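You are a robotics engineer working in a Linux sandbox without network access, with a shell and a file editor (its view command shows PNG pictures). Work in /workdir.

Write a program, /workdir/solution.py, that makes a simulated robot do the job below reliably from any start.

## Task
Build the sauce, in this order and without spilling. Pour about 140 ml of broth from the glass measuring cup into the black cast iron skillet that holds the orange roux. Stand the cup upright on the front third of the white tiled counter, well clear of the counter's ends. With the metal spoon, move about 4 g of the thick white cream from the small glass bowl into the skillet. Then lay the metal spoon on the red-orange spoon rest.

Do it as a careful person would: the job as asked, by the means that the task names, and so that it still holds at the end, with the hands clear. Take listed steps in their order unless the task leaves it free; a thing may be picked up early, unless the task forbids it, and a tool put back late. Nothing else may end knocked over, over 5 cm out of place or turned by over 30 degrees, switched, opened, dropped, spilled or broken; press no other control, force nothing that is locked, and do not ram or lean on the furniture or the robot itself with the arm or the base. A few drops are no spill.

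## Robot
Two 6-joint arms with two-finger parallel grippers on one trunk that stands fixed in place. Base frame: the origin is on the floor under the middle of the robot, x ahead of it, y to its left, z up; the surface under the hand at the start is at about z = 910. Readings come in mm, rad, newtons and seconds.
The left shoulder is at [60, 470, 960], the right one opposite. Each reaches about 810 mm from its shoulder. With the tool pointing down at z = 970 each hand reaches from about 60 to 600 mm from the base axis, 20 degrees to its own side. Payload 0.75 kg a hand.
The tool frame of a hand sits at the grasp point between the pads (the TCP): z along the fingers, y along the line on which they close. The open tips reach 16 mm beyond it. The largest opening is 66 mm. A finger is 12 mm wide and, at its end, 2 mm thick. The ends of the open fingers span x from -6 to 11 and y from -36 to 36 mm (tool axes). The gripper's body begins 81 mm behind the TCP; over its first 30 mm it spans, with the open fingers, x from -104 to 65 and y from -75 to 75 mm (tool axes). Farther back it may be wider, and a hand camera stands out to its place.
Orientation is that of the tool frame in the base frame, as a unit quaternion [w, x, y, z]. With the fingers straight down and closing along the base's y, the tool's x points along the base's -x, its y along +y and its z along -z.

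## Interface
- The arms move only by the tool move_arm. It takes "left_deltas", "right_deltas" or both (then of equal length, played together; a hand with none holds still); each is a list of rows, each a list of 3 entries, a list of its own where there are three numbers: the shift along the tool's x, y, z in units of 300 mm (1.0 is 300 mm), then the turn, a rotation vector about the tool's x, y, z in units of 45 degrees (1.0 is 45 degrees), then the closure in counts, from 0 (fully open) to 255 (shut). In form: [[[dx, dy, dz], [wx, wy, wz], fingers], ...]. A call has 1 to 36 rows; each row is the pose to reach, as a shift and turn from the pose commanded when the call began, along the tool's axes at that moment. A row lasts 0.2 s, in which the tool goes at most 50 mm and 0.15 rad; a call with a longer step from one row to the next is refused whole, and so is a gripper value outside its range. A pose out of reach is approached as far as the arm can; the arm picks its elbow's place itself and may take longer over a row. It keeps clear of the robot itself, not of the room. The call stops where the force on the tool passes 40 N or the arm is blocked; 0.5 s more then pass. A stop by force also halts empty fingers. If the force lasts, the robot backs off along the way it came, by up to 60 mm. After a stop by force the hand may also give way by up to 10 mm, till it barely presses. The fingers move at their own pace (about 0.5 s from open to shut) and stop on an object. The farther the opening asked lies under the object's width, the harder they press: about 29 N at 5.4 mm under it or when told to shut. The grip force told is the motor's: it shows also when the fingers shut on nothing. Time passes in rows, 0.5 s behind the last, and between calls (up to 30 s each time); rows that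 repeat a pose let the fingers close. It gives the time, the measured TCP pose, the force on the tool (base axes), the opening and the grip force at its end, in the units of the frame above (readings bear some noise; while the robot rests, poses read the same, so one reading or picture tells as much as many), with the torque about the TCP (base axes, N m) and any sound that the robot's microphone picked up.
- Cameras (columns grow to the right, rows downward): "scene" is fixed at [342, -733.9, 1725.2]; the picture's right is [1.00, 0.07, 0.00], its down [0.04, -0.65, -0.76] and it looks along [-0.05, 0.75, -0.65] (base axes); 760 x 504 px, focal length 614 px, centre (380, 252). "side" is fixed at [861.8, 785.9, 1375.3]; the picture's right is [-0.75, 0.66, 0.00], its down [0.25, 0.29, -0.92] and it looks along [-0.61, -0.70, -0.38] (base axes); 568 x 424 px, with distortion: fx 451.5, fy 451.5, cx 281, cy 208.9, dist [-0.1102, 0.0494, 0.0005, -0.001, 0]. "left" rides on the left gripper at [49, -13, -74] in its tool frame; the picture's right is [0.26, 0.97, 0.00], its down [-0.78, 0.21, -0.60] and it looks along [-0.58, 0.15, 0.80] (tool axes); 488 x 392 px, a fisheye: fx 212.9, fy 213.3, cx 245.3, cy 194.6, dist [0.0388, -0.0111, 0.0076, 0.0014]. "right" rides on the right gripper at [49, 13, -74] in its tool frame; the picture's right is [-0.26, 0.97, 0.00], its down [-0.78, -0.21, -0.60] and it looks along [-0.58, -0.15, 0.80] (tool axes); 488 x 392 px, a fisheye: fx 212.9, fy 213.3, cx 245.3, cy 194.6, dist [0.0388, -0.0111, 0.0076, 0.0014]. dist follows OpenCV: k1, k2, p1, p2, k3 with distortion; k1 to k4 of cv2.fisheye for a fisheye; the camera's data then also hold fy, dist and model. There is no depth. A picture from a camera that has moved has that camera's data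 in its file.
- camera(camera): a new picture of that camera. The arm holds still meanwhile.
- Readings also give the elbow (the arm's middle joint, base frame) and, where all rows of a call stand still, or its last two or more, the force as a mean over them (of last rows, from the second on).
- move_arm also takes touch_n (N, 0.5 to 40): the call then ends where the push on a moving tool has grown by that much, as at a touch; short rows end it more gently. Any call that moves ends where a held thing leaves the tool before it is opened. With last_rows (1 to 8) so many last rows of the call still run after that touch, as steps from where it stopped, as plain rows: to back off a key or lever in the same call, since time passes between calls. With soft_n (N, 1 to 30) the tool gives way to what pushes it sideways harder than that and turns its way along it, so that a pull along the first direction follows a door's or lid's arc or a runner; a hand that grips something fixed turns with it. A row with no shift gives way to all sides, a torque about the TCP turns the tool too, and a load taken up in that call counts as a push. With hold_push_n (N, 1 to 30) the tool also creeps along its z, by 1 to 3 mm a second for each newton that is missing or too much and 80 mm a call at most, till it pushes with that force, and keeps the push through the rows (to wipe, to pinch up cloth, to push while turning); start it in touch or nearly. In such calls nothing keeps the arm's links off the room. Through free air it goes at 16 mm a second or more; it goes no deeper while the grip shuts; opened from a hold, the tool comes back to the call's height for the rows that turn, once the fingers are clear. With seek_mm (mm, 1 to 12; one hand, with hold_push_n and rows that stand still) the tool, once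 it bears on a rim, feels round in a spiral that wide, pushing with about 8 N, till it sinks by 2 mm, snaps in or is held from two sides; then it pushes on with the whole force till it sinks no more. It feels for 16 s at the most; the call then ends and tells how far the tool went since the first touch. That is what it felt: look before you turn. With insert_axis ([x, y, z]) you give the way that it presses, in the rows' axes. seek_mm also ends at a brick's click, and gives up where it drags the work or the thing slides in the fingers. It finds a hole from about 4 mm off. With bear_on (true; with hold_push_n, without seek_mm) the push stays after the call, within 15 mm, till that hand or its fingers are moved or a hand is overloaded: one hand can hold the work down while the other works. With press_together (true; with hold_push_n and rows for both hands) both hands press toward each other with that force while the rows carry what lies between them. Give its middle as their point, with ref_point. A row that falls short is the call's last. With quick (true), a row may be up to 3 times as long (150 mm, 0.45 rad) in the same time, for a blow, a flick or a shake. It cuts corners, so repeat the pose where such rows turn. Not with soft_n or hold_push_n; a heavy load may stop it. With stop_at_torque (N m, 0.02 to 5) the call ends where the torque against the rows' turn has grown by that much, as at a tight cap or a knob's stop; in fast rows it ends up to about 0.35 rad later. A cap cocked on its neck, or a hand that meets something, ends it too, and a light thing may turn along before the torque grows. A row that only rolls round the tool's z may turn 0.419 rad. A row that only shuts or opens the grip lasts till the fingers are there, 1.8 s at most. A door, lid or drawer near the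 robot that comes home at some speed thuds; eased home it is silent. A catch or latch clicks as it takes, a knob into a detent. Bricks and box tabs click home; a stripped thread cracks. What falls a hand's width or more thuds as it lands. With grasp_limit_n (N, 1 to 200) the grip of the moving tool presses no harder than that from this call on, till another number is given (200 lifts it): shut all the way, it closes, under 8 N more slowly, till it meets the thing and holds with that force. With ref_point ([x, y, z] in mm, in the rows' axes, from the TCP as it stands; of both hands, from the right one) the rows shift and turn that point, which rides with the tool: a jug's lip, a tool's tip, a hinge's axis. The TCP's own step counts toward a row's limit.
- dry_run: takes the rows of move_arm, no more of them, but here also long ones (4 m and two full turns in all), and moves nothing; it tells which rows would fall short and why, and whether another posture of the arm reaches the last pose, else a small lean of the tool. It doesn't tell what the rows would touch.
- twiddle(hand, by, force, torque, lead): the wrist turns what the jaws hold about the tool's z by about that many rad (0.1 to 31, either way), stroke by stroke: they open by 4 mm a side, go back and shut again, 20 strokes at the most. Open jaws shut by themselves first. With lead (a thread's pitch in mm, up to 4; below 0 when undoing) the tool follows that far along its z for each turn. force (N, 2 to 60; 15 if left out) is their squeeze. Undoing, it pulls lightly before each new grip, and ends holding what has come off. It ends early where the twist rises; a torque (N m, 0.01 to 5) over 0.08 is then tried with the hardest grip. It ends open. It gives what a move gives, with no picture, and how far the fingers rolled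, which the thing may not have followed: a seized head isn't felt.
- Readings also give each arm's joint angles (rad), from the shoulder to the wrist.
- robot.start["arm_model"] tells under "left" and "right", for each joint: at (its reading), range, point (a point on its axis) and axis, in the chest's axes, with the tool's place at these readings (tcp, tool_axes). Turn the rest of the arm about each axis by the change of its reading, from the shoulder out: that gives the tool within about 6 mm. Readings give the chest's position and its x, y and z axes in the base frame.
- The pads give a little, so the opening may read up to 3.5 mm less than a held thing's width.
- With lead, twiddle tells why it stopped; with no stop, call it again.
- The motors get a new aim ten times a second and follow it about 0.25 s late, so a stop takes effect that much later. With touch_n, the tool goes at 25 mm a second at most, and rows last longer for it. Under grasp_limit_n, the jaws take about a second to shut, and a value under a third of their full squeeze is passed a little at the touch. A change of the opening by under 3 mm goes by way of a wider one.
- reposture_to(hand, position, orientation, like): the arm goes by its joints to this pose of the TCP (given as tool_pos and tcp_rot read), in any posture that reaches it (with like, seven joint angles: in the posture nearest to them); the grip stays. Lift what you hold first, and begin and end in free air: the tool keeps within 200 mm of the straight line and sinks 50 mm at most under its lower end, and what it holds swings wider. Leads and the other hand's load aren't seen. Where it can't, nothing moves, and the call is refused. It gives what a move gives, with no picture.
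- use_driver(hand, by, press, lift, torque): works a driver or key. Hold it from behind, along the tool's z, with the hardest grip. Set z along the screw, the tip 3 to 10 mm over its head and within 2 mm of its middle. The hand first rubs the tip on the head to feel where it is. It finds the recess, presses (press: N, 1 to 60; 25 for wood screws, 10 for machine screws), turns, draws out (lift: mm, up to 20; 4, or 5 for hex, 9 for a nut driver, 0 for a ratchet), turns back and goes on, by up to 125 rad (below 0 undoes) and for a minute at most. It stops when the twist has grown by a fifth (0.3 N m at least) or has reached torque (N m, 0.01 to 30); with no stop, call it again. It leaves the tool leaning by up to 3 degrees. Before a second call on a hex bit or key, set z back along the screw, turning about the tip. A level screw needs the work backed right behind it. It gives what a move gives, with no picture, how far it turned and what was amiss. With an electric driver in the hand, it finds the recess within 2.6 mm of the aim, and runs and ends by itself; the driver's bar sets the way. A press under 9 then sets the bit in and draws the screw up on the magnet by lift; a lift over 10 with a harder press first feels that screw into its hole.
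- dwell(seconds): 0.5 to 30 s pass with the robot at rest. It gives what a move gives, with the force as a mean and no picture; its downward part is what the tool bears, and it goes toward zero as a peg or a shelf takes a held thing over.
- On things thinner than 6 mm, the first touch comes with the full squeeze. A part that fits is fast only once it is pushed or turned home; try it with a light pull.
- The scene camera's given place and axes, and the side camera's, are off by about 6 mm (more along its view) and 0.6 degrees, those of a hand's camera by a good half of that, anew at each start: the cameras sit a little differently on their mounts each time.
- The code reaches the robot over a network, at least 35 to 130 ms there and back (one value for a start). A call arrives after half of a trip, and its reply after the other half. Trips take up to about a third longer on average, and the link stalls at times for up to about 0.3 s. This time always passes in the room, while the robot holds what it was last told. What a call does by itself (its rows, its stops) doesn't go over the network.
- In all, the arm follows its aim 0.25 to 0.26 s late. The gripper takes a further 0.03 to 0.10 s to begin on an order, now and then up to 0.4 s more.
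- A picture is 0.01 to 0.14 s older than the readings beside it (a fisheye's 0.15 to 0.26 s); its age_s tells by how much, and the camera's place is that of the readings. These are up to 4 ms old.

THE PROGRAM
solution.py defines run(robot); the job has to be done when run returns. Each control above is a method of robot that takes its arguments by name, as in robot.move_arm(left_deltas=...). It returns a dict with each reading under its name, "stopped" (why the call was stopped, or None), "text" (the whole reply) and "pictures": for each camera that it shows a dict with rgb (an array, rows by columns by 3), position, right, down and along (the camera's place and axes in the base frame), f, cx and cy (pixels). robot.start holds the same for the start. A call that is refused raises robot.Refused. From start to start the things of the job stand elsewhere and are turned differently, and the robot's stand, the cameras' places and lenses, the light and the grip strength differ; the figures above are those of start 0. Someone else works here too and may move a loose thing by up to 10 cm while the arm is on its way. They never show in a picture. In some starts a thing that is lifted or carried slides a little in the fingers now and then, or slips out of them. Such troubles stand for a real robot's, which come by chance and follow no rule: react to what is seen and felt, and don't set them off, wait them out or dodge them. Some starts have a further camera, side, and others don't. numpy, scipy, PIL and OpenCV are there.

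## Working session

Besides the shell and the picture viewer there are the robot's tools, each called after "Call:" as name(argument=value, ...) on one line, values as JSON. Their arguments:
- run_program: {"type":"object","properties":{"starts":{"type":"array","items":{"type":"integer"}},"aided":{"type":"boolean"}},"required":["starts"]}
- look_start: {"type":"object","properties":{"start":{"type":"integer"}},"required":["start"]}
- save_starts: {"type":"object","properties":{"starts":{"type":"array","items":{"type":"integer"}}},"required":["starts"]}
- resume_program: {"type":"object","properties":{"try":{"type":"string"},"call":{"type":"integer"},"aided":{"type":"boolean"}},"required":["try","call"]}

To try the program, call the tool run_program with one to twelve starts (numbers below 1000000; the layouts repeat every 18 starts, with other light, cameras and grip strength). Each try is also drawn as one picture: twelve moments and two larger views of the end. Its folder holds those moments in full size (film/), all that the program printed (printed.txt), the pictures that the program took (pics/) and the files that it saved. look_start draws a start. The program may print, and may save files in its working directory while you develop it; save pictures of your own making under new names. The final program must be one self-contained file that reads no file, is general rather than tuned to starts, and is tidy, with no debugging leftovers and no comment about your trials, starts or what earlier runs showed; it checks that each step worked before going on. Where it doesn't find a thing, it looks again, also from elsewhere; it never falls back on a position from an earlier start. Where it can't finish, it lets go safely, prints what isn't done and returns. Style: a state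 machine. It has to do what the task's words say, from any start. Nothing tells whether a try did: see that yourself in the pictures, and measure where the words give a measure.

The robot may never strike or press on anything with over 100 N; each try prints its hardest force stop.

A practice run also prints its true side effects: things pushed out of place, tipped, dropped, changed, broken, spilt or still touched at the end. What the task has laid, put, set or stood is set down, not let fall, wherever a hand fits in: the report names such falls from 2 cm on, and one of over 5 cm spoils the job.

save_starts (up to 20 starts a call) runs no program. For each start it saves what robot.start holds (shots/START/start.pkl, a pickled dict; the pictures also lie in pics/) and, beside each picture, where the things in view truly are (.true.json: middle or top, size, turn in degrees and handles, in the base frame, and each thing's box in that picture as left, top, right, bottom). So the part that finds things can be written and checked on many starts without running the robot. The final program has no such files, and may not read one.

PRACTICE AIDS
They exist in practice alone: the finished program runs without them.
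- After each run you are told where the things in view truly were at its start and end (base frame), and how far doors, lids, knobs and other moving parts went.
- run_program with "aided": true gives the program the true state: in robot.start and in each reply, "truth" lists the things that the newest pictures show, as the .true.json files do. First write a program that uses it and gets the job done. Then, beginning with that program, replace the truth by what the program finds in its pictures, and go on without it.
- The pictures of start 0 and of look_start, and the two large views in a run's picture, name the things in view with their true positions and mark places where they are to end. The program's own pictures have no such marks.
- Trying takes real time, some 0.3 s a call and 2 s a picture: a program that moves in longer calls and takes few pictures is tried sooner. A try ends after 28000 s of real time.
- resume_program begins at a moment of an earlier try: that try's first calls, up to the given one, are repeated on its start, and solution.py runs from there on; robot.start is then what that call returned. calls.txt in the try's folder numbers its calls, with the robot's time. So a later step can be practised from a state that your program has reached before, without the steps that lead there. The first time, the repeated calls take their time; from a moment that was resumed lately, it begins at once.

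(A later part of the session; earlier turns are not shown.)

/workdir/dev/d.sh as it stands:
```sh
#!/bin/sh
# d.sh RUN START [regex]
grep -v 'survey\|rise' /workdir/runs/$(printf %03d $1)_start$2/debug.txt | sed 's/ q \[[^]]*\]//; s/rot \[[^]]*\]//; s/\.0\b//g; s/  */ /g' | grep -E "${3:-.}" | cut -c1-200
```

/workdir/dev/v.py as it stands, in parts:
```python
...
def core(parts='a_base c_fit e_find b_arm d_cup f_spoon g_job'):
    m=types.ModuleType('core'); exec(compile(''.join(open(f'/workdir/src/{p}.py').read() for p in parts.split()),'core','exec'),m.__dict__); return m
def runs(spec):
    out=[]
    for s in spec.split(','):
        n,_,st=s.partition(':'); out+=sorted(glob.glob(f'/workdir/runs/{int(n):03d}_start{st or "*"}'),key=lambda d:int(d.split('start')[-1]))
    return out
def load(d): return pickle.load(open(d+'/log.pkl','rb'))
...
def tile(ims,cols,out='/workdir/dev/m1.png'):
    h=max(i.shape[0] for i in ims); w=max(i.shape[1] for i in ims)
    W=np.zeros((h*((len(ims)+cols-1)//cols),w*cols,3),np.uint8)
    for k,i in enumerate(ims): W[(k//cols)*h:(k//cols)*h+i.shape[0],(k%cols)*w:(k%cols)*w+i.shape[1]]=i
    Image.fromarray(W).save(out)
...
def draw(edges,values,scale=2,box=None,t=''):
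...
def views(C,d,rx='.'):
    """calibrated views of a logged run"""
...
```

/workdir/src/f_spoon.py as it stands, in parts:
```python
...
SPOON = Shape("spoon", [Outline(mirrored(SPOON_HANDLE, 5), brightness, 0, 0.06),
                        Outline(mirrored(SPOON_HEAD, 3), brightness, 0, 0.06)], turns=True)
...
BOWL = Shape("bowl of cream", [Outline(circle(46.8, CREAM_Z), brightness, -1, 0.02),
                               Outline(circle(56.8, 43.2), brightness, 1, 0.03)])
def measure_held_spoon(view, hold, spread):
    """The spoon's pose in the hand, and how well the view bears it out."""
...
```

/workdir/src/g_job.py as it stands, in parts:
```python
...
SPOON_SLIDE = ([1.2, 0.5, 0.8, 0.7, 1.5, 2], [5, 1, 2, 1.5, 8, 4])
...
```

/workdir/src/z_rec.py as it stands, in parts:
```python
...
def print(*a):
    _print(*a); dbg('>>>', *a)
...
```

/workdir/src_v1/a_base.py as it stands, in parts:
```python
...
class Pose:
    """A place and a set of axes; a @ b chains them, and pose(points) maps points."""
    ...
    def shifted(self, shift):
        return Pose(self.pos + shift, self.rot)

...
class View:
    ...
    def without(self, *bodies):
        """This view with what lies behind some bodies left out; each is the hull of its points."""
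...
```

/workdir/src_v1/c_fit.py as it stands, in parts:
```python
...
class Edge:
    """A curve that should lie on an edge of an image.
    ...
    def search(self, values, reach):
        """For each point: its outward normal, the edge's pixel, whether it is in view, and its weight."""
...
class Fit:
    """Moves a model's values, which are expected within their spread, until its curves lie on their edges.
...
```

```bash
cd /workdir; for s in 11 20; do echo "== $s"; dev/d.sh 35 $s 'take_cup|pour|^watch|^tilted|^held|setback|left the|let_go' | cut -c1-175 | head -32; done
```

```text
== 11
 #33 t=58.1 w9 r take_cup aim [ 290.4 -220. 1148.3] err [-1.5 -0.3 2. ] F [8.7, 7.3, 8.8] w 66.1 ([370, -160, 959], -135, 0, 910)
 #34 t=59.9 w5 r take_cup aim [ 290.4 -220. 1048.3] err [ 0.6 -2.2 1.5] F [1.5, -2.1, 3.9] w 66.1 ([370, -160, 959], -135, 0, 910)
 [pic 15 call 35 right take_cup] ([370, -160, 959], -135, 0, 910)
 #36 t=61.5 w2 r take_cup aim [ 311.2 -204.4 1007.1] err [-1.5 2.4 0.7] F [-1.6, 2.3, 6.4] w 31.9 ([370, -160, 959], -135, 0, 910)
 [pic 16 call 37 right take_cup] ([370, -160, 959], -135, 0, 910)
 #38 t=64.4 w4 r take_cup aim [ 338.9 -180.1 965.6] err [ 2.1 -3. -0.8] F [-6.6, -5.4, 1.8] w 32.2 ([372, -158, 959], -137, 0, 910)
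 #39 t=66.1 w17 r take_cup aim [ 338.9 -180.1 965.6] err [ 2.9 -2.2 -0.6] F [-9.8, -7.4, 0.6] w 4.3 ([377, -158, 959], -136, 0, 910)
 [pic 17 call 40 right take_cup] ([377, -158, 959], -136, 0, 910)
held 0.74 [-46.15 0.44 40.49] 73.82
 #41 t=67.9 w3 r take_cup.carry_cup aim [ 338.8 -180.1 990.8] err [ -1.2 -2.9 -15.6] F [1.1, 0.9, -17.5] w 4.3 ([373, -159, 966], -136, 3, 914)
 [pic 18 call 42 right take_cup.watch_cup] ([373, -159, 966], -136, 3, 914)
watch 0.6 4.3 [-46.18 0.32 40.22] 2.81 0.05 73.82 73.71
 #43 t=69.8 w3 r take_cup.carry_cup aim [ 338.9 -180.1 1040.5] err [-0.4 -1.1 -5.5] F [2.3, 2.4, -17.5] w 4.3 ([375, -158, 1028], -137, 1, 978)
setback 70
 #44 t=73 w9 r pour.bring_cup_over_pan aim [ 225.3 -72.6 1038.4] err [ 0.7 -0. -0.1] F [-3.7, -15.1, -12.3] w 4.3 ([261, -43, 1033], -131, 0, 984)
 [pic 19 call 45 left pour.bring_cup_over_pan.watch_pan] ([404, 408, 919], 155, 0, 910)
 #46 t=75.8 w22 r pour.tip_cup aim [ 221.1 -78.5 1062. ] err [-0.5 0.3 1.9] F [-6.8, -16.2, -15] w 4.3 ([255, -51, 1043], -131, 21, 974)
 [pic 20 call 47 right pour.watch_cup] ([255, -51, 1043], -131, 21, 974)
watch 0.64 4.3 [-45.7 0.3 40.7] 20.99 0.49 73.82 73.52
 #48 t=82.6 w320 r pour.tip_cup aim [ 228.3 -70.4 1083.9] err [0.7 0.9 2.1] F [-10.7, -20.6, -16.9] w 4.3 ([256, -51, 1050], -131, 44, 969)
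 [pic 21 call 49 right pour.watch_cup] ([256, -51, 1050], -131, 44, 969)
watch 0.68 4.3 [-44.01 0.16 37.47] 44.95 1.03 51.44 50.88
tilted 44.93 44.41 50.88 116.74
 #50 t=84.6 w140 r pour.tip_cup aim [ 228.8 -69.7 1081.7] err [-0.1 0.4 0.1] F [-10.1, -22.2, -17.7] w 4.3 ([255, -52, 1044], -131, 47, 964)
 [pic 22 call 51 right pour.watch_cup] ([255, -52, 1044], -131, 47, 964)
watch 0.58 4.3 [-43.99 0.17 37.32] 47.15 1.03 46.91 47.26
tilted 47.42 47.15 47.26 133.85
 #52 t=86.4 w127 r pour.tip_cup aim [ 229.1 -69.5 1081.8] err [ 0.2 -0.4 0.6] F [-11.3, -20.6, -16.4] w 4.3 ([255, -53, 1045], -131, 47, 964)
 [pic 23 call 53 right pour.watch_cup] ([255, -53, 1045], -131, 47, 964)
watch 0.64 4.3 [-43.91 0.13 37.23] 47.69 1 45.91 44.9
tilted 47.93 47.72 44.9 144.82
 #54 t=91.3 w192 r pour.tip_cup aim [ 228.2 -70.4 1027.2] err [ 0.7 -1.4 -4. ] F [6, 17.9, -1.8] w 4.3 ([265, -42, 1018], -132, 1, 968)
== 20
 #33 t=60.5 w8 r take_cup aim [ 294.7 -225.4 1147.2] err [-2.3 -0.3 2.4] F [5.8, 5.8, 5.1] w 66 ([370, -160, 959], -135, 0, 910)
 #34 t=62.3 w5 r take_cup aim [ 294.7 -225.4 1047.2] err [ 1.1 -0.7 -1.5] F [-1, 0.1, 6.8] w 66 ([370, -160, 959], -135, 0, 910)
 #35 t=63.4 w1 r take_cup aim [ 294.7 -225.4 1047.2] err [ 0.6 -1. 0.4] F [7.9, 7.5, 3.9] w 66 ([370, -160, 959], -135, 0, 910)
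 [pic 15 call 36 right take_cup] ([370, -160, 959], -135, 0, 910)
 #37 t=65.2 w2 r take_cup aim [ 317.3 -209.3 1006.3] err [ 1.8 -2.2 1.6] F [-1.4, 2.3, 6.2] w 32 ([370, -160, 959], -135, 0, 910)
 #38 t=66.2 w1 r take_cup aim [ 317.3 -209.3 1006.3] err [0.5 0.4 0.5] F [2.2, -1.2, 6.1] w 32 ([370, -160, 959], -135, 0, 910)
 [pic 16 call 39 right take_cup] ([370, -160, 959], -135, 0, 910)
 #40 t=69.3 w4 r take_cup aim [ 343.6 -187.1 964.6] err [-1.5 1.7 1. ] F [-9.3, -6.5, 1.6] w 32.2 ([372, -160, 959], -135, 0, 910)
 #41 t=71.1 w13 r take_cup aim [ 343.6 -187.1 964.6] err [0.1 1.9 0.7] F [-9.5, -7.2, -0.6] w 4.4 ([375, -158, 959], -140, 0, 910)
 [pic 17 call 42 right take_cup] ([375, -158, 959], -140, 0, 910)
held 0.8 [-46.31 0.65 41.32] 73.49
 #43 t=73.3 w5 r take_cup.carry_cup aim [ 343.5 -187.2 991.6] err [ -1.9 -0.9 -13.5] F [1, 2, -17.1] w 4.4 ([373, -161, 970], -140, 2, 918)
 [pic 18 call 44 right take_cup.watch_cup] ([373, -161, 970], -140, 2, 918)
watch 0.77 4.4 [-46.1 0.53 41.71] 3.17 0.97 73.52 73.38
 #45 t=75.4 w4 r take_cup.carry_cup aim [ 343.6 -187.2 1041.8] err [-3. 1. -4.] F [3.2, 2.1, -15.9] w 4.4 ([373, -159, 1031], -140, 0, 982)
setback 65
 # 46 ['stopped in row 10 (right hand): the held thing left the tool; the commanded pose is now the measured one']
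>>> pour: the right arm was stopped (stopped in row 10 (right hand): the held thing left the tool; the commanded pose is now the measured one)
 #47 t=80.5 w72 r let_go.put_cup_down aim [ 248.8 -84.1 1044.1] err [ 0.2 -0.4 0. ] F [-0.1, -2.5, -2.3] w 32 ([322, -272, 945], -66, 83, 864)
 #48 t=82.2 w30 r let_go.put_cup_down aim [ 228.9 -105.5 1084.7] err [-1.4 -3.2 18. ] F [1.9, 0.8, -7.9] w 32 ([322, -272, 945], -66, 83, 864)
>>> Not done: the broth is not poured; the cup is not stood at the front of the counter; the cream is not in the skillet; the spoon is not on its rest.
```

View /workdir/runs/035_start11/film.png

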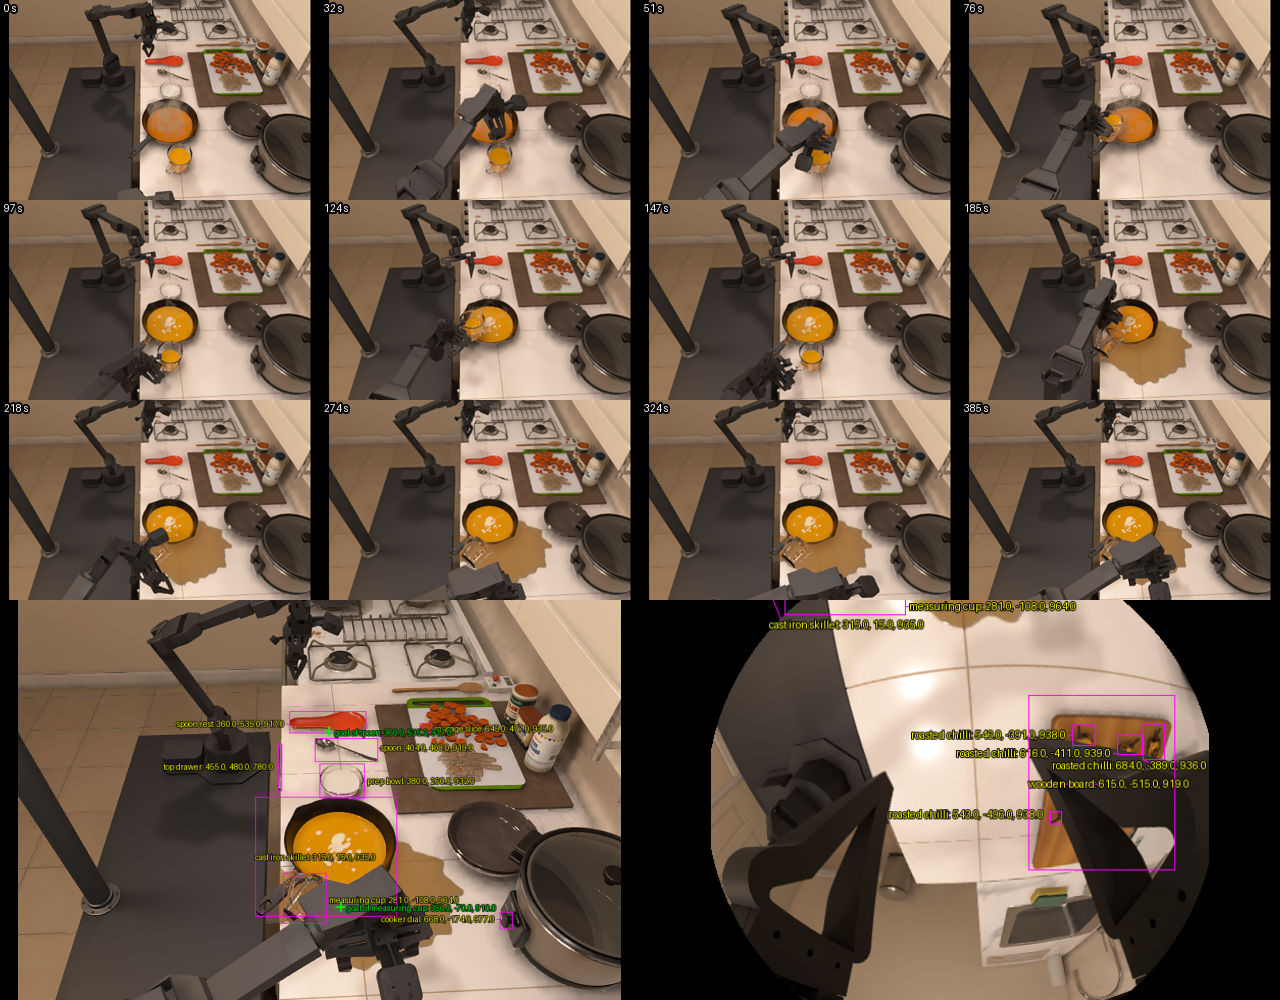

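```bash
cd /workdir; dev/d.sh 35 11 '^standing|^watch|^tilted|^held|setback|left the|let_go|tip_cup|carry' | cut -c1-175 | sed -n 18,80p; python dev/v.py 35:11 'r:check_cup' 4 1 100 0 400 260
```

```text
 #54 t=91.3 w192 r pour.tip_cup aim [ 228.2 -70.4 1027.2] err [ 0.7 -1.4 -4. ] F [6, 17.9, -1.8] w 4.3 ([265, -42, 1018], -132, 1, 968)
 #55 t=93.7 w10 r stand_cup.put_cup_down.carry_cup aim [ 293.7 -175.8 1037.3] err [-0.9 0.7 2.2] F [7, 13.5, -3.3] w 4.3 ([333, -154, 1035], -143, 1, 985)
 #56 t=95.2 w3 r stand_cup.put_cup_down.carry_cup aim [ 293.8 -175.8 987.3] err [ 1.7 -1.6 3.5] F [-0.6, 0.8, 4.5] w 4.3 ([335, -156, 986], -143, 1, 935)
watch 0.66 4.3 [-44.48 -0.04 36.98] -0.75 1.08 44.9 47.03
 #58 t=96.9 w4 r stand_cup.put_cup_down.carry_cup aim [ 293.3 -176.3 969. ] err [-0.5 0.6 2.4] F [0, 1, 3.1] w 4.3 ([332, -154, 966], -143, 1, 916)
 #59 t=98.7 w8 r stand_cup.put_cup_down.carry_cup aim [ 293.4 -176.3 953. ] err [ 2. 2.3 10.2] F [-0.5, -0.2, 13.9] w 4.3 ([334, -152, 959], -143, 2, 908)
standing [ 342.18 -132.8 916.35] 36.65 48.54 127.82
held 0.67 [-45.46 0.13 35.69] 48.55
 #74 t=119.4 w4 r take_cup.carry_cup aim [ 301.7 -167.5 986. ] err [ -0.7 -3.9 -11.1] F [1.5, 1.3, -16.7] w 4.1 ([340, -151, 971], -143, 2, 920)
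watch 0.67 4.1 [-45.43 -0.05 35.54] 1.9 0.13 48.54 48.53
 #76 t=121.2 w4 r take_cup.carry_cup aim [ 301.8 -167.6 1035.8] err [-1.9 0.3 -3.8] F [2.2, 1.7, -15.5] w 4.1 ([340, -147, 1029], -144, 1, 980)
setback 65
 #79 t=128.7 w30 r pour.tip_cup aim [ 228.1 -71. 1077.5] err [2.6 2.7 0.8] F [-11.1, -20.6, -16.7] w 4.3 ([259, -49, 1044], -131, 44, 964)
watch 0.54 4.3 [-44.21 -0. 37.23] 44.81 4.7 48.54 48.14
 #81 t=131.5 w17 r pour.tip_cup aim [ 230.3 -68.4 1080.1] err [ 0.5 -1. 0.3] F [2.5, 7.7, -1.9] w 4.3 ([259, -50, 1046], -132, 44, 966)
watch 0.65 4.3 [-44.13 -0.06 37.04] 45 4.67 48.54 46.35
tilted 44.93 45.02 46.35 138.08
 #83 t=136.2 w38 r pour.tip_cup aim [ 231.4 -67.1 1026.2] err [-1.7 0.1 -5. ] F [5.6, 17.5, -1.9] w 4.6 ([266, -37, 1015], -131, 4, 961)
 #84 t=138.6 w5 r stand_cup.put_cup_down.carry_cup aim [ 293.2 -176.5 1036.2] err [ 0.8 -0.7 2.1] F [7.4, 13.9, -3.2] w 4.6 ([335, -155, 1033], -143, 3, 980)
 #85 t=140.1 w6 r stand_cup.put_cup_down.carry_cup aim [ 293.2 -176.5 986.2] err [-0.2 0.3 3.1] F [0.9, 0, 3.8] w 4.6 ([333, -154, 983], -143, 3, 930)
watch 0.8 4.6 [-43.31 -0.21 37.45] 4.59 9.44 46.35 48.66
 #87 t=141.8 w4 r stand_cup.put_cup_down.carry_cup aim [ 293.3 -176.4 967.4] err [ 1.2 -0.3 2.6] F [0.7, -0.4, 3.2] w 4.6 ([334, -154, 968], -143, 2, 916)
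 #88 t=143.6 w4 r stand_cup.put_cup_down.carry_cup aim [ 293.3 -176.5 951.4] err [1.3 2.1 9.6] F [-2.6, -1.5, 12] w 4.6 ([334, -152, 960], -143, 3, 906)
standing [ 342.48 -133.31 916.11] 36.37 48.8 126.58
held 0.67 [-45.6 0.26 38.23] 48.85
 #104 t=165.8 w4 r take_cup.carry_cup aim [ 302.1 -166.7 988.6] err [ -1.8 -3.2 -10.5] F [1.5, -1, -15.8] w 4.3 ([340, -149, 972], -144, 2, 921)
watch 0.7 4.3 [-45.68 0.15 38.25] 1.74 -0.02 48.8 48.93
 #106 t=167.8 w16 r take_cup.carry_cup aim [ 302. -166.8 1038.6] err [-0.2 0.7 -0.1] F [0.9, -0.3, -14.4] w 9 ([324, -161, 977], -145, 56, 896)
setback 70
 #109 t=175.4 w63 r pour.tip_cup aim [ 225.7 -73.4 1079.6] err [-6.8 4.9 -8.2] F [-10.1, -20.8, -9.9] w 11 ([252, -94, 1006], 167, 78, 917)
watch 0.03 11 [-45.7 0.29 38.2 ] 42.08 -0.03 48.8 48.82
 #111 t=178.9 w16 r pour.tip_cup aim [ 227.7 -71.1 1082.1] err [-0.5 1.8 0.5] F [-9.8, -20.5, -10.3] w 9.6 ([248, -90, 1008], 174, 78, 923)
watch 0 9.6 [-45.94 -0.17 38.09] 45.27 0.17 48.8 48.8
tilted 44.93 45.08 48.8 126.58
 #113 t=180.8 w9 r pour.tip_cup aim [ 228.3 -70.4 1082.8] err [-0.3 0.1 0.2] F [-10.2, -22, -12.4] w 9.6 ([248, -90, 1008], 176, 78, 923)
watch 0 9.6 [-45.76 -0.14 38.23] 45.76 0.04 48.8 48.8
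tilted 46.05 45.7 48.8 126.58
 #115 t=182.8 w7 r pour.tip_cup aim [ 228.9 -69.7 1083.4] err [-0.1 -0.5 0.2] F [-11, -22.5, -14] w 9.6 ([248, -90, 1008], 176, 78, 923)
watch 0 9.6 [-45.79 -0.35 38.25] 47.05 0.09 47.28 47.28
tilted 47.17 46.94 47.28 133.76
 #117 t=184.7 w14 r pour.tip_cup aim [ 229.3 -69.3 1083.6] err [-0.6 0.7 1.4] F [-9.5, -22, -12.3] w 9.6 ([247, -88, 1010], 177, 79, 926)
watch 0.02 9.6 [-46.02 -0.54 38.08] 47.74 0.21 46.28 46.07
tilted 47.69 47.51 46.28 138.4
 # 119 ['stopped in row 11 (right hand): the held thing left the tool; the commanded pose is now the measured one']
>>> pour: the right arm was stopped (stopped in row 11 (right hand): the held thing left the tool; the commanded pose is now the measured one)
 #120 t=190.5 w8 r let_go.put_cup_down aim [ 217.7 -78.6 1066.8] err [0.1 0.1 0.2] F [-0.1, -2.1, -1.6] w 31.9 ([281, -108, 964], 146, 83, 878)
 #121 t=192.1 w5 r let_go.put_cup_down aim [ 213.5 -83.7 1116.3] err [-2. 1.4 2.8] F [-5, -14.6, -10.6] w 31.9 ([281, -108, 964], 146, 83, 878)
```

View /workdir/dev/m1.png

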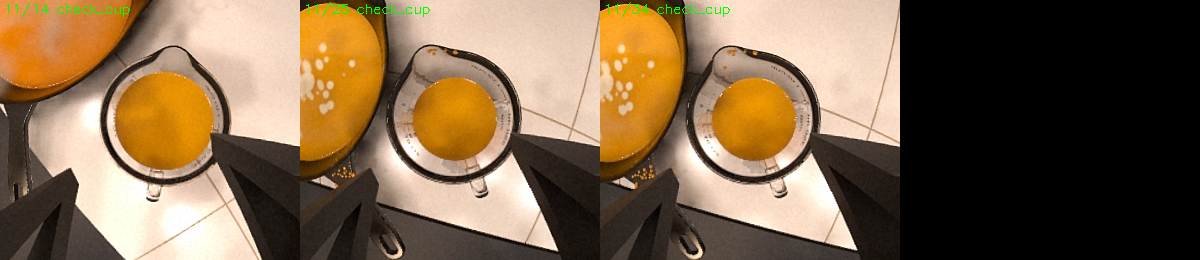

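```bash
cd /workdir; cat src/x5.py; cat runs/032_start3/printed.txt | cut -c1-200 | head -40; echo; dev/d.sh 35 14 'lay_spoon|^spoon|left the|let_go|check_spoon|take_spoon' | cut -c1-175 | tail -42
```

```text
def experiment(self):
    arm = self.right
    def note():
        t = TRUTH['measuring cup']
        print(arm.reply['time'], np.round(arm.pose().pos, 1), arm.width(), arm.reply['right_gripper_force'], t['centre'], t['yaw'], t['tilt'], t['foot_top_z'])
    self.cup_hold = self.cup_hold
    for h in range(36, 100, 6):
        try:
            arm.trace([Pose(self.cup.pos + h * UP, attitude(self.cup.yaw)) @ self.cup_hold.inverse()], hold=0, learn=False)
        except Trouble as e:
            print(e)
        note()
        if arm.width() < 1: break
    for k in range(4):
        arm.send([arm.commanded]); note()
snapshot 65.9 66.0
66.8 [ 402.1 -291.2  992.3] 4.8 23.0 [423.0, -260.0, 988.0] -136.0 1 [939.0, 1038.0]
67.6 [ 402.4 -291.1  998.7] 4.8 22.6 [424.0, -260.0, 995.0] -136.0 0 [946.0, 1044.0]
68.4 [ 401.8 -290.8 1003.7] 4.8 23.2 [423.0, -259.0, 1000.0] -136.0 1 [950.0, 1050.0]
69.2 [ 401.9 -290.  1009.7] 4.8 23.1 [423.0, -259.0, 1006.0] -136.0 1 [956.0, 1056.0]
70.0 [ 402.1 -289.1 1020.2] 6.8 4.1 [420.0, -260.0, 983.0] -136.0 30 [908.0, 1057.0]
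70.8 [ 401.3 -289.4 1025.3] 7.1 23.0 [410.0, -270.0, 977.0] -136.0 43 [898.0, 1057.0]
71.5 [ 401.9 -289.3 1029.6] 7.1 22.8 [410.0, -270.0, 981.0] -136.0 44 [902.0, 1061.0]
72.3 [ 401.1 -289.7 1035.7] 7.1 22.7 [409.0, -271.0, 987.0] -136.0 44 [908.0, 1067.0]
73.1 [ 401.4 -289.4 1042.1] 7.1 22.7 [410.0, -270.0, 994.0] -136.0 44 [914.0, 1073.0]
73.9 [ 401.6 -289.4 1047.5] 7.1 22.9 [410.0, -271.0, 999.0] -136.0 44 [919.0, 1079.0]
74.7 [ 402.1 -289.1 1053.7] 7.1 23.0 [410.0, -270.0, 1005.0] -136.0 44 [926.0, 1085.0]
75.5 [ 402.1 -289.1 1054.2] 7.1 23.2 [410.0, -270.0, 1006.0] -136.0 44 [926.0, 1086.0]
76.3 [ 402.  -289.2 1054.7] 7.1 23.6 [410.0, -270.0, 1006.0] -136.0 44 [927.0, 1086.0]
77.1 [ 401.1 -289.5 1054.8] 7.1 23.3 [409.0, -271.0, 1006.0] -136.0 45 [927.0, 1086.0]
77.9 [ 401.2 -289.5 1055.3] 7.1 22.2 [409.0, -270.0, 1007.0] -136.0 44 [927.0, 1086.0]
wall 125 began 18:58:29

spoon 0.74 5.4 [88.94 -0.69 2.36] 5.31
spoon 0.86 5.4 [88.77 -0.65 1.93] 5.46
 #120 t=195.2 w3 l lay_spoon.move_left aim [ 328.6 80.4 1070. ] err [-0.1 0.7 -2.9] F [-0.6, -0.5, -10.2] w 5.4 ([328, 76, 1050], -30, 4, 1035)
 #122 t=205.2 w4 l lay_spoon.move_left aim [ 407. 490.8 1070. ] err [-1.7 -0.8 2.1] F [6.3, -0.1, -0.8] w 4.4 ([401, 483, 1052], -2, 12, 1027)
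 #123 t=206.4 w4 l lay_spoon.move_left aim [ 407. 490.8 1064.4] err [ 1.1 -0.6 1.1] F [0, 1.4, 7.6] w 4.4 ([404, 483, 1046], -1, 11, 1021)
 [pic 41 call 124 left lay_spoon.watch_spoon] ([404, 483, 1046], -1, 11, 1021)
spoon 0.89 4.4 [ 80.22 -0.25 -16.52] 15.44
 # 125 ['heard: thud', 'stopped in row 3 (left hand): the held thing left the tool; the commanded pose is now the measured one']
>>> lay_spoon: the left arm was stopped (stopped in row 3 (left hand): the held thing left the tool; the commanded pose is now the measured one)
 #126 t=209.6 w2 l let_go.put_spoon_back aim [ 406.1 490. 1054.2] err [0.7 0.2 1.1] F [-7.8, -2, -5] w 18 ([379, 488, 927], -4, 5, 911)
 #127 t=211 w2 l let_go.put_spoon_back aim [ 406.1 490. 1084.2] err [1.9 0.8 0.7] F [2.9, 0.8, -9.1] w 18 ([379, 488, 927], -4, 5, 911)
 #128 t=212.1 w2 l let_go.put_spoon_back aim [ 406.1 490. 1084.2] err [2. 0.1 1.9] F [11.8, 0.6, 4.8] w 66 ([379, 488, 927], -4, 5, 911)
 #142 t=239.2 w13 l take_spoon.move_left aim [ 360. 330. 1150.] err [ 1.7 0.4 -0.3] F [14, -6.2, 12.1] w 66 ([379, 488, 927], -4, 5, 911)
 #143 t=242.4 w6 l take_spoon.move_left aim [ 372.1 496.7 1070. ] err [ 0.1 -2.3 -1.1] F [11.4, 2.5, 6.4] w 66 ([379, 488, 927], -4, 5, 911)
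 #144 t=243.6 w2 l take_spoon.move_left aim [ 372.1 496.7 1060.1] err [-0.8 0.5 0.7] F [12.4, 2, 6.7] w 66 ([379, 488, 927], -4, 5, 911)
 [pic 48 call 145 left take_spoon] ([379, 488, 927], -4, 5, 911)
 #146 t=246.2 w4 l take_spoon.move_left aim [374.7 493. 976.2] err [ 0.1 -0.5 0.2] F [0.1, 1, 7.8] w 32 ([379, 488, 927], -4, 5, 911)
 [pic 49 call 147 left take_spoon] ([379, 488, 927], -4, 5, 911)
 #148 t=248.4 w3 l take_spoon.move_left aim [374.7 492.5 947.8] err [0.1 0.6 0.7] F [1.1, -0.8, 7.7] w 32 ([379, 488, 927], -4, 5, 911)
 [pic 50 call 149 left take_spoon] ([379, 488, 927], -4, 5, 911)
 #150 t=251 w4 l take_spoon aim [374.7 492.4 930.9] err [ 1.4 -1.7 2.8] F [-0.2, 0.4, 9.6] w 31.6 ([379, 488, 927], -4, 5, 911)
 #151 t=251.9 w2 l take_spoon aim [374.7 492.4 930.9] err [ 0.8 -1.2 2.1] F [6.3, -3.2, 7.1] w 31.5 ([379, 489, 927], -4, 5, 911)
 #152 t=252.9 w5 l take_spoon aim [374.7 492.4 930.9] err [0.6 0.4 1.7] F [0.2, -1.6, 5.9] w 31.1 ([379, 490, 927], -4, 5, 911)
 #153 t=253.9 w2 l take_spoon aim [374.7 492.4 930.9] err [0.5 0.5 1.7] F [3.8, -2.8, 8.3] w 31.1 ([379, 490, 927], -4, 5, 911)
 #154 t=255.5 w3 l take_spoon aim [374.7 492.4 930.9] err [-0.9 1.4 -0.4] F [-4, -0.7, 3.5] w 3.4 ([378, 489, 927], -3, 5, 911)
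 #155 t=256.9 w3 l take_spoon aim [374.7 492.5 948.9] err [-2.7 0.9 -5.2] F [1.6, -1, -10.5] w 3.4 ([377, 489, 940], -3, 5, 924)
 [pic 51 call 156 left take_spoon.watch_spoon] ([377, 489, 940], -3, 5, 924)
spoon 0.62 3.4 [94.51 1.03 18.41] -1.87
 #157 t=259 w3 l take_spoon aim [ 374.7 492.5 1048.9] err [-1.1 0.6 -2.7] F [2.9, 1, -10.3] w 3.4 ([378, 488, 1043], -3, 5, 1026)
 #158 t=260.2 w2 l lay_spoon.move_left aim [ 399.7 492.7 1060.2] err [-0.5 0.4 -0.5] F [-10.6, -3.7, -8.5] w 3.4 ([404, 487, 1056], -1, 5, 1038)
 [pic 52 call 159 left lay_spoon.watch_spoon] ([404, 487, 1056], -1, 5, 1038)
spoon 0.87 3.4 [94.13 0.5 17.65] -1.24
 #160 t=262 w3 l lay_spoon.move_left aim [400.4 493. 976.8] err [1.3 1.1 1.8] F [-0.4, 0.4, 5.8] w 2.9 ([403, 489, 976], -1, 5, 958)
 [pic 53 call 161 left lay_spoon.watch_spoon] ([403, 489, 975], -1, 5, 958)
spoon 0.78 2.9 [91.12 0.67 16.46] -0.49
 #162 t=263.4 w2 l lay_spoon.put_spoon_back aim [403.3 493.5 950.6] err [-0.3 -1.1 1.9] F [0.8, 1.8, 7.5] w 2.9 ([404, 487, 949], -2, 5, 933)
 #163 t=264.8 w2 l lay_spoon.put_spoon_back aim [403.3 493.5 934.6] err [0.6 0. 1.6] F [0.7, -1, 7.2] w 2.9 ([405, 489, 933], -2, 5, 916)
 #164 t=266.2 w2 l lay_spoon.put_spoon_back aim [403.3 493.5 934.6] err [0.7 0.1 0.8] F [2.5, 0.6, 7] w 17.9 ([404, 489, 926], -2, 3, 912)
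 #165 t=267.6 w4 l lay_spoon.put_spoon_back aim [403.3 493.5 964.6] err [-0.4 -0.9 0.5] F [2.2, -0.7, -10] w 17.9 ([404, 489, 926], -2, 3, 912)
 #166 t=269.4 w3 l lay_spoon.put_spoon_back aim [ 403.3 493.5 1070. ] err [ 0.5 1.4 -1.3] F [1.3, 0.8, -10] w 66 ([404, 489, 926], -2, 3, 912)
 [pic 54 call 167 left check_spoon] ([404, 489, 926], -2, 3, 912)
 #168 t=274.2 w6 l check_spoon.park aim [ 280. 470.1 1160. ] err [ 0.2 0.4 -0. ] F [1.3, 0.8, -8.8] w 66 ([404, 489, 926], -2, 3, 912)
```

```bash
cd /workdir; cat > dev/t32.py <<'E'
import re,sys,glob
from v import runs
for d in runs(sys.argv[1]):
    t=0; out={'watch':[],'spoon':[]}; 
    for l in open(d+'/debug.txt'):
        m=re.search(r' t=([\d.]+)',l)
        if m: t=float(m[1])
        w=l.replace('[',' ').replace(']',' ').split()
        if l.startswith('held'): out['watch'].append(f'|{t:.0f}s z{float(w[4]):.0f}')
        if l.startswith('watch'): out['watch'].append(f'{float(w[7]):.0f}')
        if 'take_spoon' in l and re.search(r' w [2-7]\.?\d? ',l) and (not out['spoon'] or out['spoon'][-1]!='|') and 'first' not in out: out['spoon'].append('|'); last=None
        if l.startswith('spoon'):
            p=(float(w[6]),float(w[3]),float(w[5]),float(w[2]))
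            if last is None or abs(p[0]-last[0])>1.5 or abs(p[1]-last[1])>1.5: out['spoon'].append(f'{t:.0f}s:{p[0]:.0f}°x{p[1]-94.5:.0f}z{p[2]-14.5:.0f}w{p[3]}'); last=p
        if 'left the tool' in l and '>>>' in l: out['watch' if 'right' in l else 'spoon'].append(f'LOST{t:.0f}')
    print(d.split('/')[-1],'cup',*out['watch'],'\n      spoon',*out['spoon'])
E
cd dev; python t32.py 26,31,35
```

```text
026_start1 cup |57s z35 -0 0 4 4 4 7 11 11 10 7 7 8 
      spoon | 134s:-0°x-1z0w5.6 | 138s:-1°x-1z1w5.6 | 210s:1°x-0z-1w5.6 | 214s:4°x-3z-8w5.6 | 288s:0°x-1z-1w5.6 | 292s:0°x-1z-2w5.6 | 367s:-1°x0z0w5.9 | 371s:-1°x0z-0w5.9
026_start4 cup |58s z33 0 1 1 2 2 2 4 4 4 3 5 
      spoon | 139s:1°x1z-1w5.9 | 143s:0°x1z-1w5.9 156s:2°x-1z-4w5.7
026_start5 cup |63s z34 1 4 -0 -0 0 -0 1 4 4 3 0 1 1 
      spoon | 147s:-1°x1z1w5.8 | 151s:-1°x1z1w5.8
026_start9 cup 
      spoon
026_start12 cup |63s z32 0 0 1 1 2 2 1 2 2 2 2 
      spoon | 160s:-1°x0z1w5.9 | 169s:-1°x0z1w5.9
026_start16 cup |60s z35 0 0 1 1 1 2 1 1 1 1 1 1 
      spoon | 156s:-1°x-0z1w5.8 | 160s:-1°x-0z2w5.8 | 230s:-0°x0z0w5.8 | 233s:-0°x0z0w5.8 250s:4°x-2z-7w5.8 | 306s:-0°x0z-0w5.8 | 310s:-0°x-0z0w5.8 314s:3°x-3z-6w5.8 LOST324
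031_start1 cup |64s z38 1 1 2 2 2 1 
      spoon | 127s:-0°x0z-0w5.9 | 131s:-0°x0z0w5.9 156s:-0°x-3z-1w5.6
031_start3 cup |64s z40 1 LOST68 
      spoon
031_start5 cup |69s z41 1 1 1 1 1 1 
      spoon | 137s:-0°x0z1w5.8 | 142s:-1°x-0z1w5.8
031_start9 cup |72s z36 1 1 4 5 -3 
      spoon
031_start12 cup |64s z37 2 2 2 1 1 1 
      spoon | 135s:3°x-1z-5w5.6 | 145s:2°x-1z-5w5.6 170s:4°x-1z-8w5.6
031_start16 cup |64s z41 -0 0 0 1 1 -0 
      spoon | 130s:0°x0z-1w5.8 | 134s:-0°x0z-0w5.8 162s:4°x-0z-7w5.8 182s:12°x-7z-22w5.4
035_start6 cup |60s z40 0 1 1 0 0 0 
      spoon | 130s:0°x-0z-1w5.9 | 134s:-0°x-0z-0w5.9
035_start10 cup |61s z41 0 0 0 4 8 
      spoon | 121s:0°x-1z-1w5.9 | 131s:8°x-7z-15w5.6 145s:10°x-8z-19w5.6 152s:14°x-11z-25w5.3 | 289s:2°x-1z-3w3.6 | 301s:2°x-1z-3w3.6
035_start11 cup |66s z40 0 0 1 1 1 1 |118s z36 0 5 5 9 |164s z38 -0 -0 0 0 0 0 LOST185 
      spoon
035_start13 cup |57s z41 0 0 2 1 1 1 
      spoon | 117s:-1°x0z1w5.8 | 126s:-1°x0z1w5.8 192s:1°x0z-2w5.8
035_start14 cup |60s z39 0 2 2 2 2 2 
      spoon | 122s:0°x-1z-1w5.8 | 135s:4°x-5z-7w5.3 178s:6°x-6z-12w5.4 206s:15°x-14z-31w4.4 LOST206 | 257s:-2°x0z4w3.4 | 260s:-1°x-0z3w3.4 262s:-0°x-3z2w2.9
035_start15 cup |62s z40 0 0 0 1 3 3 
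      spoon | 125s:0°x0z-0w6.1 | 129s:-0°x0z0w6.1 165s:1°x1z-4w5.8
035_start17 cup |60s z40 0 1 1 1 0 0 
      spoon | 121s:-1°x1z1w5.7 | 132s:-1°x0z1w5.7
035_start18 cup |59s z39 0 0 0 0 0 1 
      spoon | 117s:-0°x0z-0w5.9 | 126s:-0°x-0z0w5.9 137s:9°x-7z-15w5.2 150s:10°x-8z-17w4.8
035_start20 cup |71s z41 1 LOST75 
      spoon
035_start22 cup |60s z40 0 1 2 2 2 1 
      spoon | 129s:-0°x1z1w6.1 | 133s:3°x-3z-5w5.5 147s:6°x-6z-11w5.5 158s:8°x-6z-15w5.5 | 236s:-0°x1z0w5.8 | 240s:-0°x1z0w5.8 244s:3°x-4z-6w5.5 251s:7°x-5z-12w5.5 265s:11°x-7z-20w5.2 | 320s:1°x1z-2w5.8 | 325s:3°x0z-6w5.8 372s:8°x-3z-15w5.5 | 461s:0°x0z-0w5.8 | 465s:0°x0z-1w5.8
035_start25 cup |61s z40 0 0 0 0 0 6 
      spoon | 123s:-0°x0z1w5.6 | 133s:-1°x0z1w5.6 144s:1°x-1z-2w5.6 170s:4°x-2z-8w5.6 183s:4°x-4z-8w4.8 201s:7°x-7z-12w4.4
035_start27 cup |66s z40 1 1 1 1 2 2 
      spoon | 127s:-0°x0z-0w5.8 | 138s:-0°x0z-0w5.8 141s:4°x-5z-7w5.4
```

View /workdir/dev/cup.png

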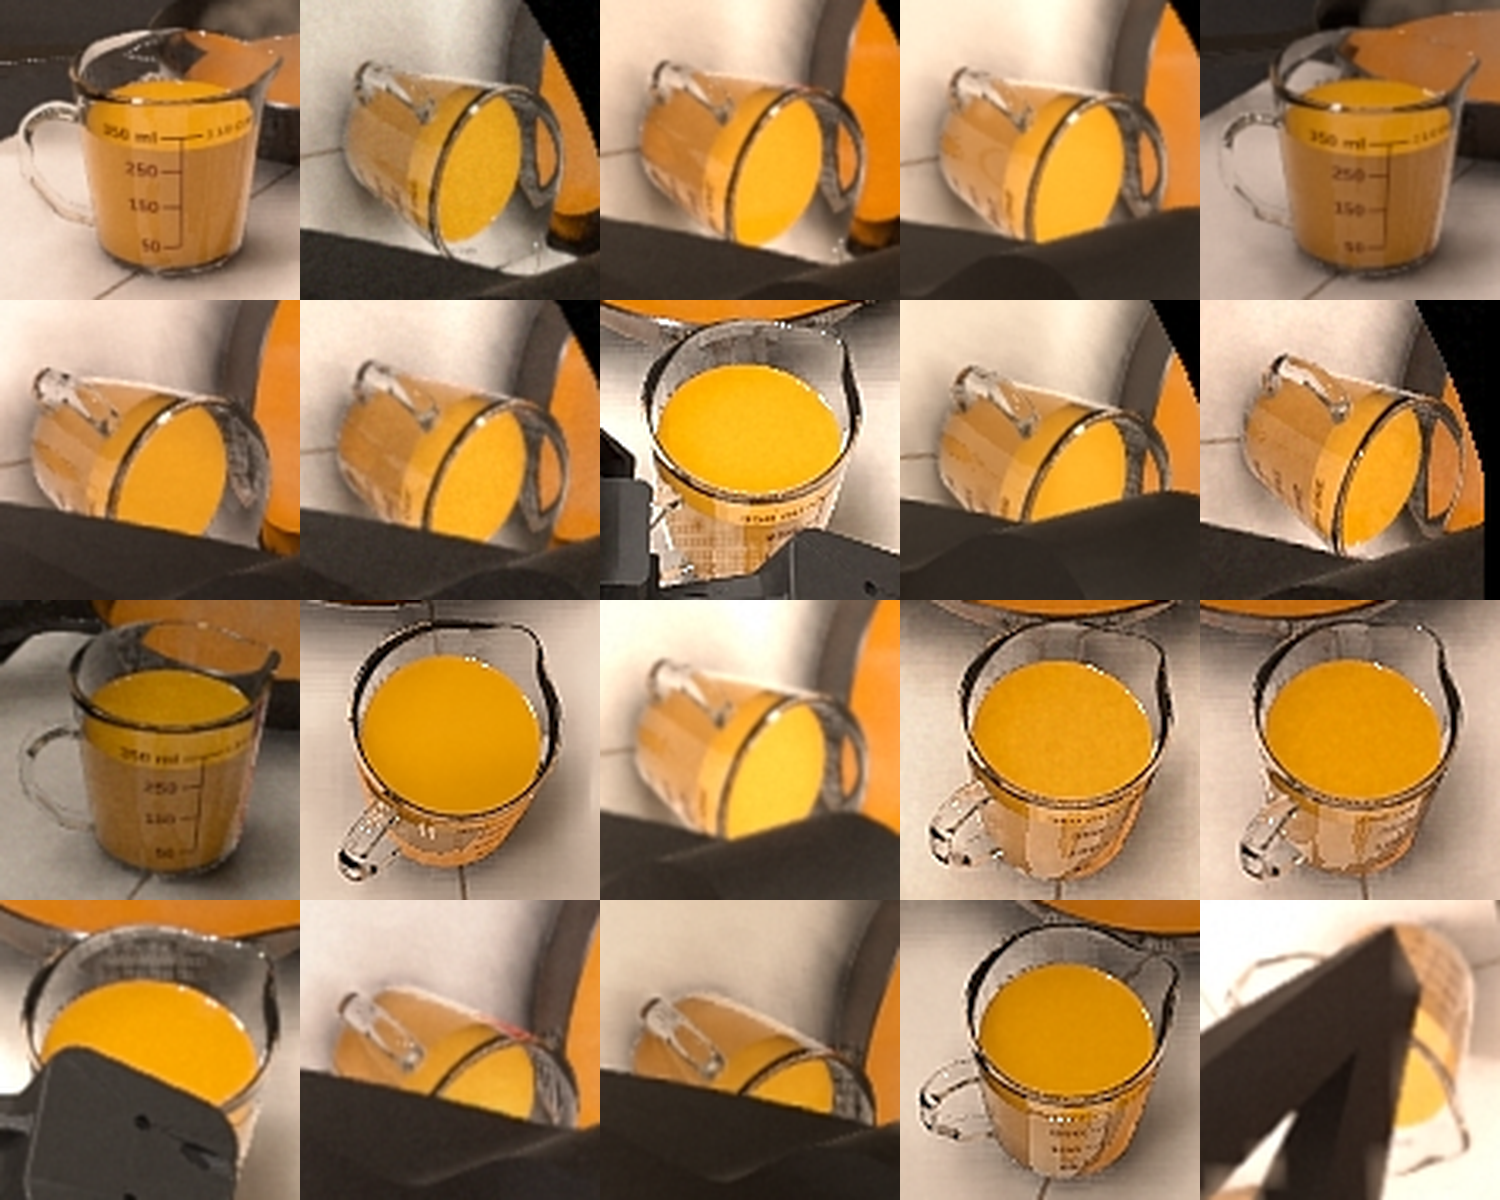

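```bash
cd /workdir; cat dev/des.py | head -70; ls runs/035_start20/film runs/035_start17/film | head -30
```

```text
import sys; sys.path.insert(0,'/workdir/dev')
from v import *
C=core('a_base c_fit b_arm')
class R: start=pickle.load(open('/workdir/shots/7/start.pkl','rb'))
a=C.Arm(R,'right'); SP=np.radians([1,.4,.4,3,3,3,.2,.2,.2])
def ev(P):
    H=np.diag(SP**-2); last=None; ims=[]
    for p,y,d,r in P:
        q=a.solve(C.Pose(p,C.tool_axes(y,d,r)))
        if q is None: print('unreachable',p,y,d,r); continue
        t,s=a.chain.motion(q); s=np.hstack([s[3:],t.rot]); H=H+s.T@s/np.radians(.25)**2; print('  ',p,y,d,r,q)
        v=C.View(R.start['pictures']['right'],q); a.place(v)
        G=C.grid(np.arange(200,540,4),np.arange(-550,200,4),[910]).reshape(-1,85,3)
        ray=G-v.pose.pos; c=(-ray[...,2]/np.linalg.norm(ray,axis=-1))**3
        ims.append(C.sample(v.clear,v.project(G))*c*255)
    print(np.degrees(np.sqrt(np.diag(np.linalg.inv(H)))))
    return [label(i,'') for i in ims+[np.max(ims,0)]]
A=ev([((330, -400, 1150), 10, 88, 0), ((330, -150, 1150), 35, 95, 60), ((260, -230, 1120), -10, 65, 0), ((330, -120, 1130), 100, 70, 150), ((340, -300, 1150), 20, 90, -100)])
B=ev([((370, -420, 1150), 10, 86, 0), ((350, -260, 1150), -20, 45, -50), ((350, -140, 1150), 30, 84, 20), ((350, -130, 1150), 100, 48, 120), ((400, -290, 1150), 30, 42, 160),((360,-330,1150),20,90,100)])
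tile(A+[A[0]*0]+B,7)
runs/035_start17/film:
00_0s.png
01_13s.png
02_39s.png
03_50s.png
04_63s.png
05_85s.png
06_96s.png
07_118s.png
08_132s.png
09_148s.png
10_177s.png
11_187s.png

runs/035_start20/film:
00_0s.png
01_27s.png
02_46s.png
03_66s.png
04_83s.png
05_103s.png
06_124s.png
07_149s.png
08_177s.png
09_214s.png
10_253s.png
11_283s.png
```

```bash
cd /workdir; cat > dev/t33.py <<'E'
from v import *
for d in runs(sys.argv[1]):
    try: L=load(d)
    except Exception as e: continue
    for h in('right','left'):
        F=[(e['n'],e['r']['time'],e['r'][h+'_width'],e['r'][h+'_gripper_force'],e['tag']) for e in L if h+'_width' in e['r'] and e['r'][h+'_width']<13]
        if not F: continue
        m=np.median([f[3] for f in F])
        print(d.split('/')[-1],h,len(F),'median',round(m,1),[f for f in F if f[3]<0.8*m])
E
cd dev; python t33.py 24,25,26,31,35 | cut -c1-260
```

```text
024_start1 right 8 median 33.0 []
024_start4 right 8 median 33.0 []
024_start5 right 14 median 33.1 []
024_start9 right 4 median 33.1 []
024_start12 right 17 median 23.1 []
024_start12 left 37 median 23.0 []
024_start16 right 11 median 30.8 []
025_start1 right 33 median 32.9 [(78, 106.9, 5.9, 16.8, 'experiment'), (79, 108.3, 5.9, 13.5, 'experiment'), (80, 109.7, 5.9, 9.8, 'experiment'), (81, 111.0, 5.9, 7.4, 'experiment'), (82, 112.4, 6.6, 5.0, 'experiment')]
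025_start4 right 50 median 32.8 [(23, 30.8, 4.7, 16.1, 'experiment'), (24, 32.1, 4.7, 13.3, 'experiment'), (25, 33.5, 4.7, 9.9, 'experiment'), (26, 34.9, 4.8, 7.4, 'experiment'), (27, 36.3, 5.5, 5.2, 'experiment'), (28, 37.9, 4.9, 4.0, 'experiment'), (84, 117.
025_start12 right 51 median 23.0 [(24, 32.6, 4.6, 13.6, 'experiment'), (25, 34.0, 5.0, 10.2, 'experiment'), (26, 35.4, 5.3, 7.3, 'experiment'), (27, 37.1, 5.0, 6.5, 'experiment'), (38, 52.2, 5.3, 14.2, 'experiment'), (39, 53.6, 5.9, 9.5, 'experiment'), (40, 55
026_start1 right 16 median 33.2 []
026_start1 left 56 median 33.0 []
026_start4 right 16 median 33.0 []
026_start4 left 18 median 32.9 []
026_start5 right 16 median 33.0 []
026_start5 left 20 median 33.0 []
026_start9 right 12 median 33.0 []
026_start12 right 20 median 23.0 []
026_start12 left 24 median 23.1 []
026_start16 right 20 median 31.0 []
026_start16 left 42 median 31.0 [(203, 327.1, 0.0, 24.3, 'drop_cream')]
031_start1 right 13 median 33.0 []
031_start1 left 18 median 33.0 []
031_start3 right 4 median 20.8 []
031_start5 right 13 median 33.0 []
031_start5 left 37 median 33.1 []
031_start9 right 12 median 33.1 []
031_start12 right 13 median 23.1 []
031_start12 left 31 median 23.0 []
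031_start16 right 13 median 31.1 []
031_start16 left 25 median 31.0 []
035_start6 right 13 median 33.1 []
035_start6 left 28 median 33.0 []
035_start10 right 12 median 23.0 []
035_start10 left 79 median 23.0 []
035_start11 right 34 median 33.1 [(119, 187.9, 0.0, 26.0, 'pour.tip_cup')]
035_start13 right 13 median 33.0 []
035_start13 left 51 median 33.0 []
035_start14 right 13 median 28.1 []
035_start14 left 42 median 28.1 [(125, 208.2, 0.0, 21.0, 'lay_spoon.move_left')]
035_start15 right 13 median 22.0 []
035_start15 left 43 median 22.0 []
035_start17 right 13 median 33.0 []
035_start17 left 23 median 33.0 []
035_start18 right 13 median 25.0 []
035_start18 left 26 median 25.0 []
035_start20 right 4 median 33.0 [(46, 78.2, 0.0, 24.7, 'pour.bring_cup_over_pan')]
035_start22 right 13 median 26.9 []
035_start22 left 87 median 27.0 []
035_start25 right 13 median 33.2 []
035_start25 left 31 median 33.0 []
035_start27 right 13 median 32.8 []
035_start27 left 25 median 33.1 []
```

```bash
cd /workdir; cat > dev/t34.py <<'E'
from v import *
C=core(); ims=[]
for d in runs(sys.argv[1]):
    for v in views(C,d,'l:scoop')[:int(sys.argv[2])]:
        j=v.e['job']; hold,_=C.measure_held_spoon(v,C.Pose(*j['spoon_hold']),C.SPOON_SLIDE[1]); a=v.without(*[(v.tool@hold)(o.points) for o in C.SPOON.outlines]); g=C.Pose(*j['bowl'])
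        def pose_of(x): return g.shifted(x[:3])
        E=[C.Edge(a,o.image(a),lambda x,p=o.points:pose_of(x)(p),o.sign,o.contrast) for o in C.BOWL.outlines]; f=C.Fit(E,np.zeros(3),[2.5,2.5,2])
        t=f"{v.name[:6]} sup {np.round(f.support,2)} seen {np.round(f.seen,2)}"; print(t,v.e['tag'],f.values); ims.append(draw(E,f.values,.8,t=t))
tile(ims,4)
E
cd dev; python t34.py 35:10,35:22 6
```

```text
10/29  sup [1.   0.83] seen [0.51 0.49] scoop.watch_spoon [ 3.8  -0.04 -1.86]
10/30  sup [0.78 0.94] seen [0.59 0.66] scoop.dip.watch_spoon [ 0.15 -0.26  0.16]
10/31  sup [1.   0.84] seen [0.42 0.42] scoop.watch_spoon [ 0.71 -0.06  0.06]
10/32  sup [0.81 0.95] seen [0.59 0.68] scoop.dip.watch_spoon [-0.73 -0.15 -0.64]
10/33  sup [1.   0.72] seen [0.38 0.38] scoop.watch_spoon [0.79 0.17 0.16]
10/34  sup [0.87 0.39] seen [0.86 0.72] scoop.dip.watch_spoon [-1.58  0.25  2.72]
22/30  sup [0.99 0.82] seen [0.54 0.48] scoop.watch_spoon [ 4.59  1.16 -1.48]
22/31  sup [0.72 0.96] seen [0.55 0.55] scoop.dip.watch_spoon [-0.75 -1.03  0.74]
22/32  sup [1.   0.76] seen [0.49 0.44] scoop.watch_spoon [ 0.88  1.37 -0.88]
22/33  sup [0.84 0.98] seen [0.41 0.54] scoop.dip.watch_spoon [-0.73 -1.21  0.42]
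22/34  sup [0.78 0.53] seen [0.41 0.39] scoop.watch_spoon [ 0.73  0.91 -2.74]
22/35  sup [0.56 0.88] seen [0.58 0.58] scoop.dip.watch_spoon [-1.38 -1.   -0.64]
```

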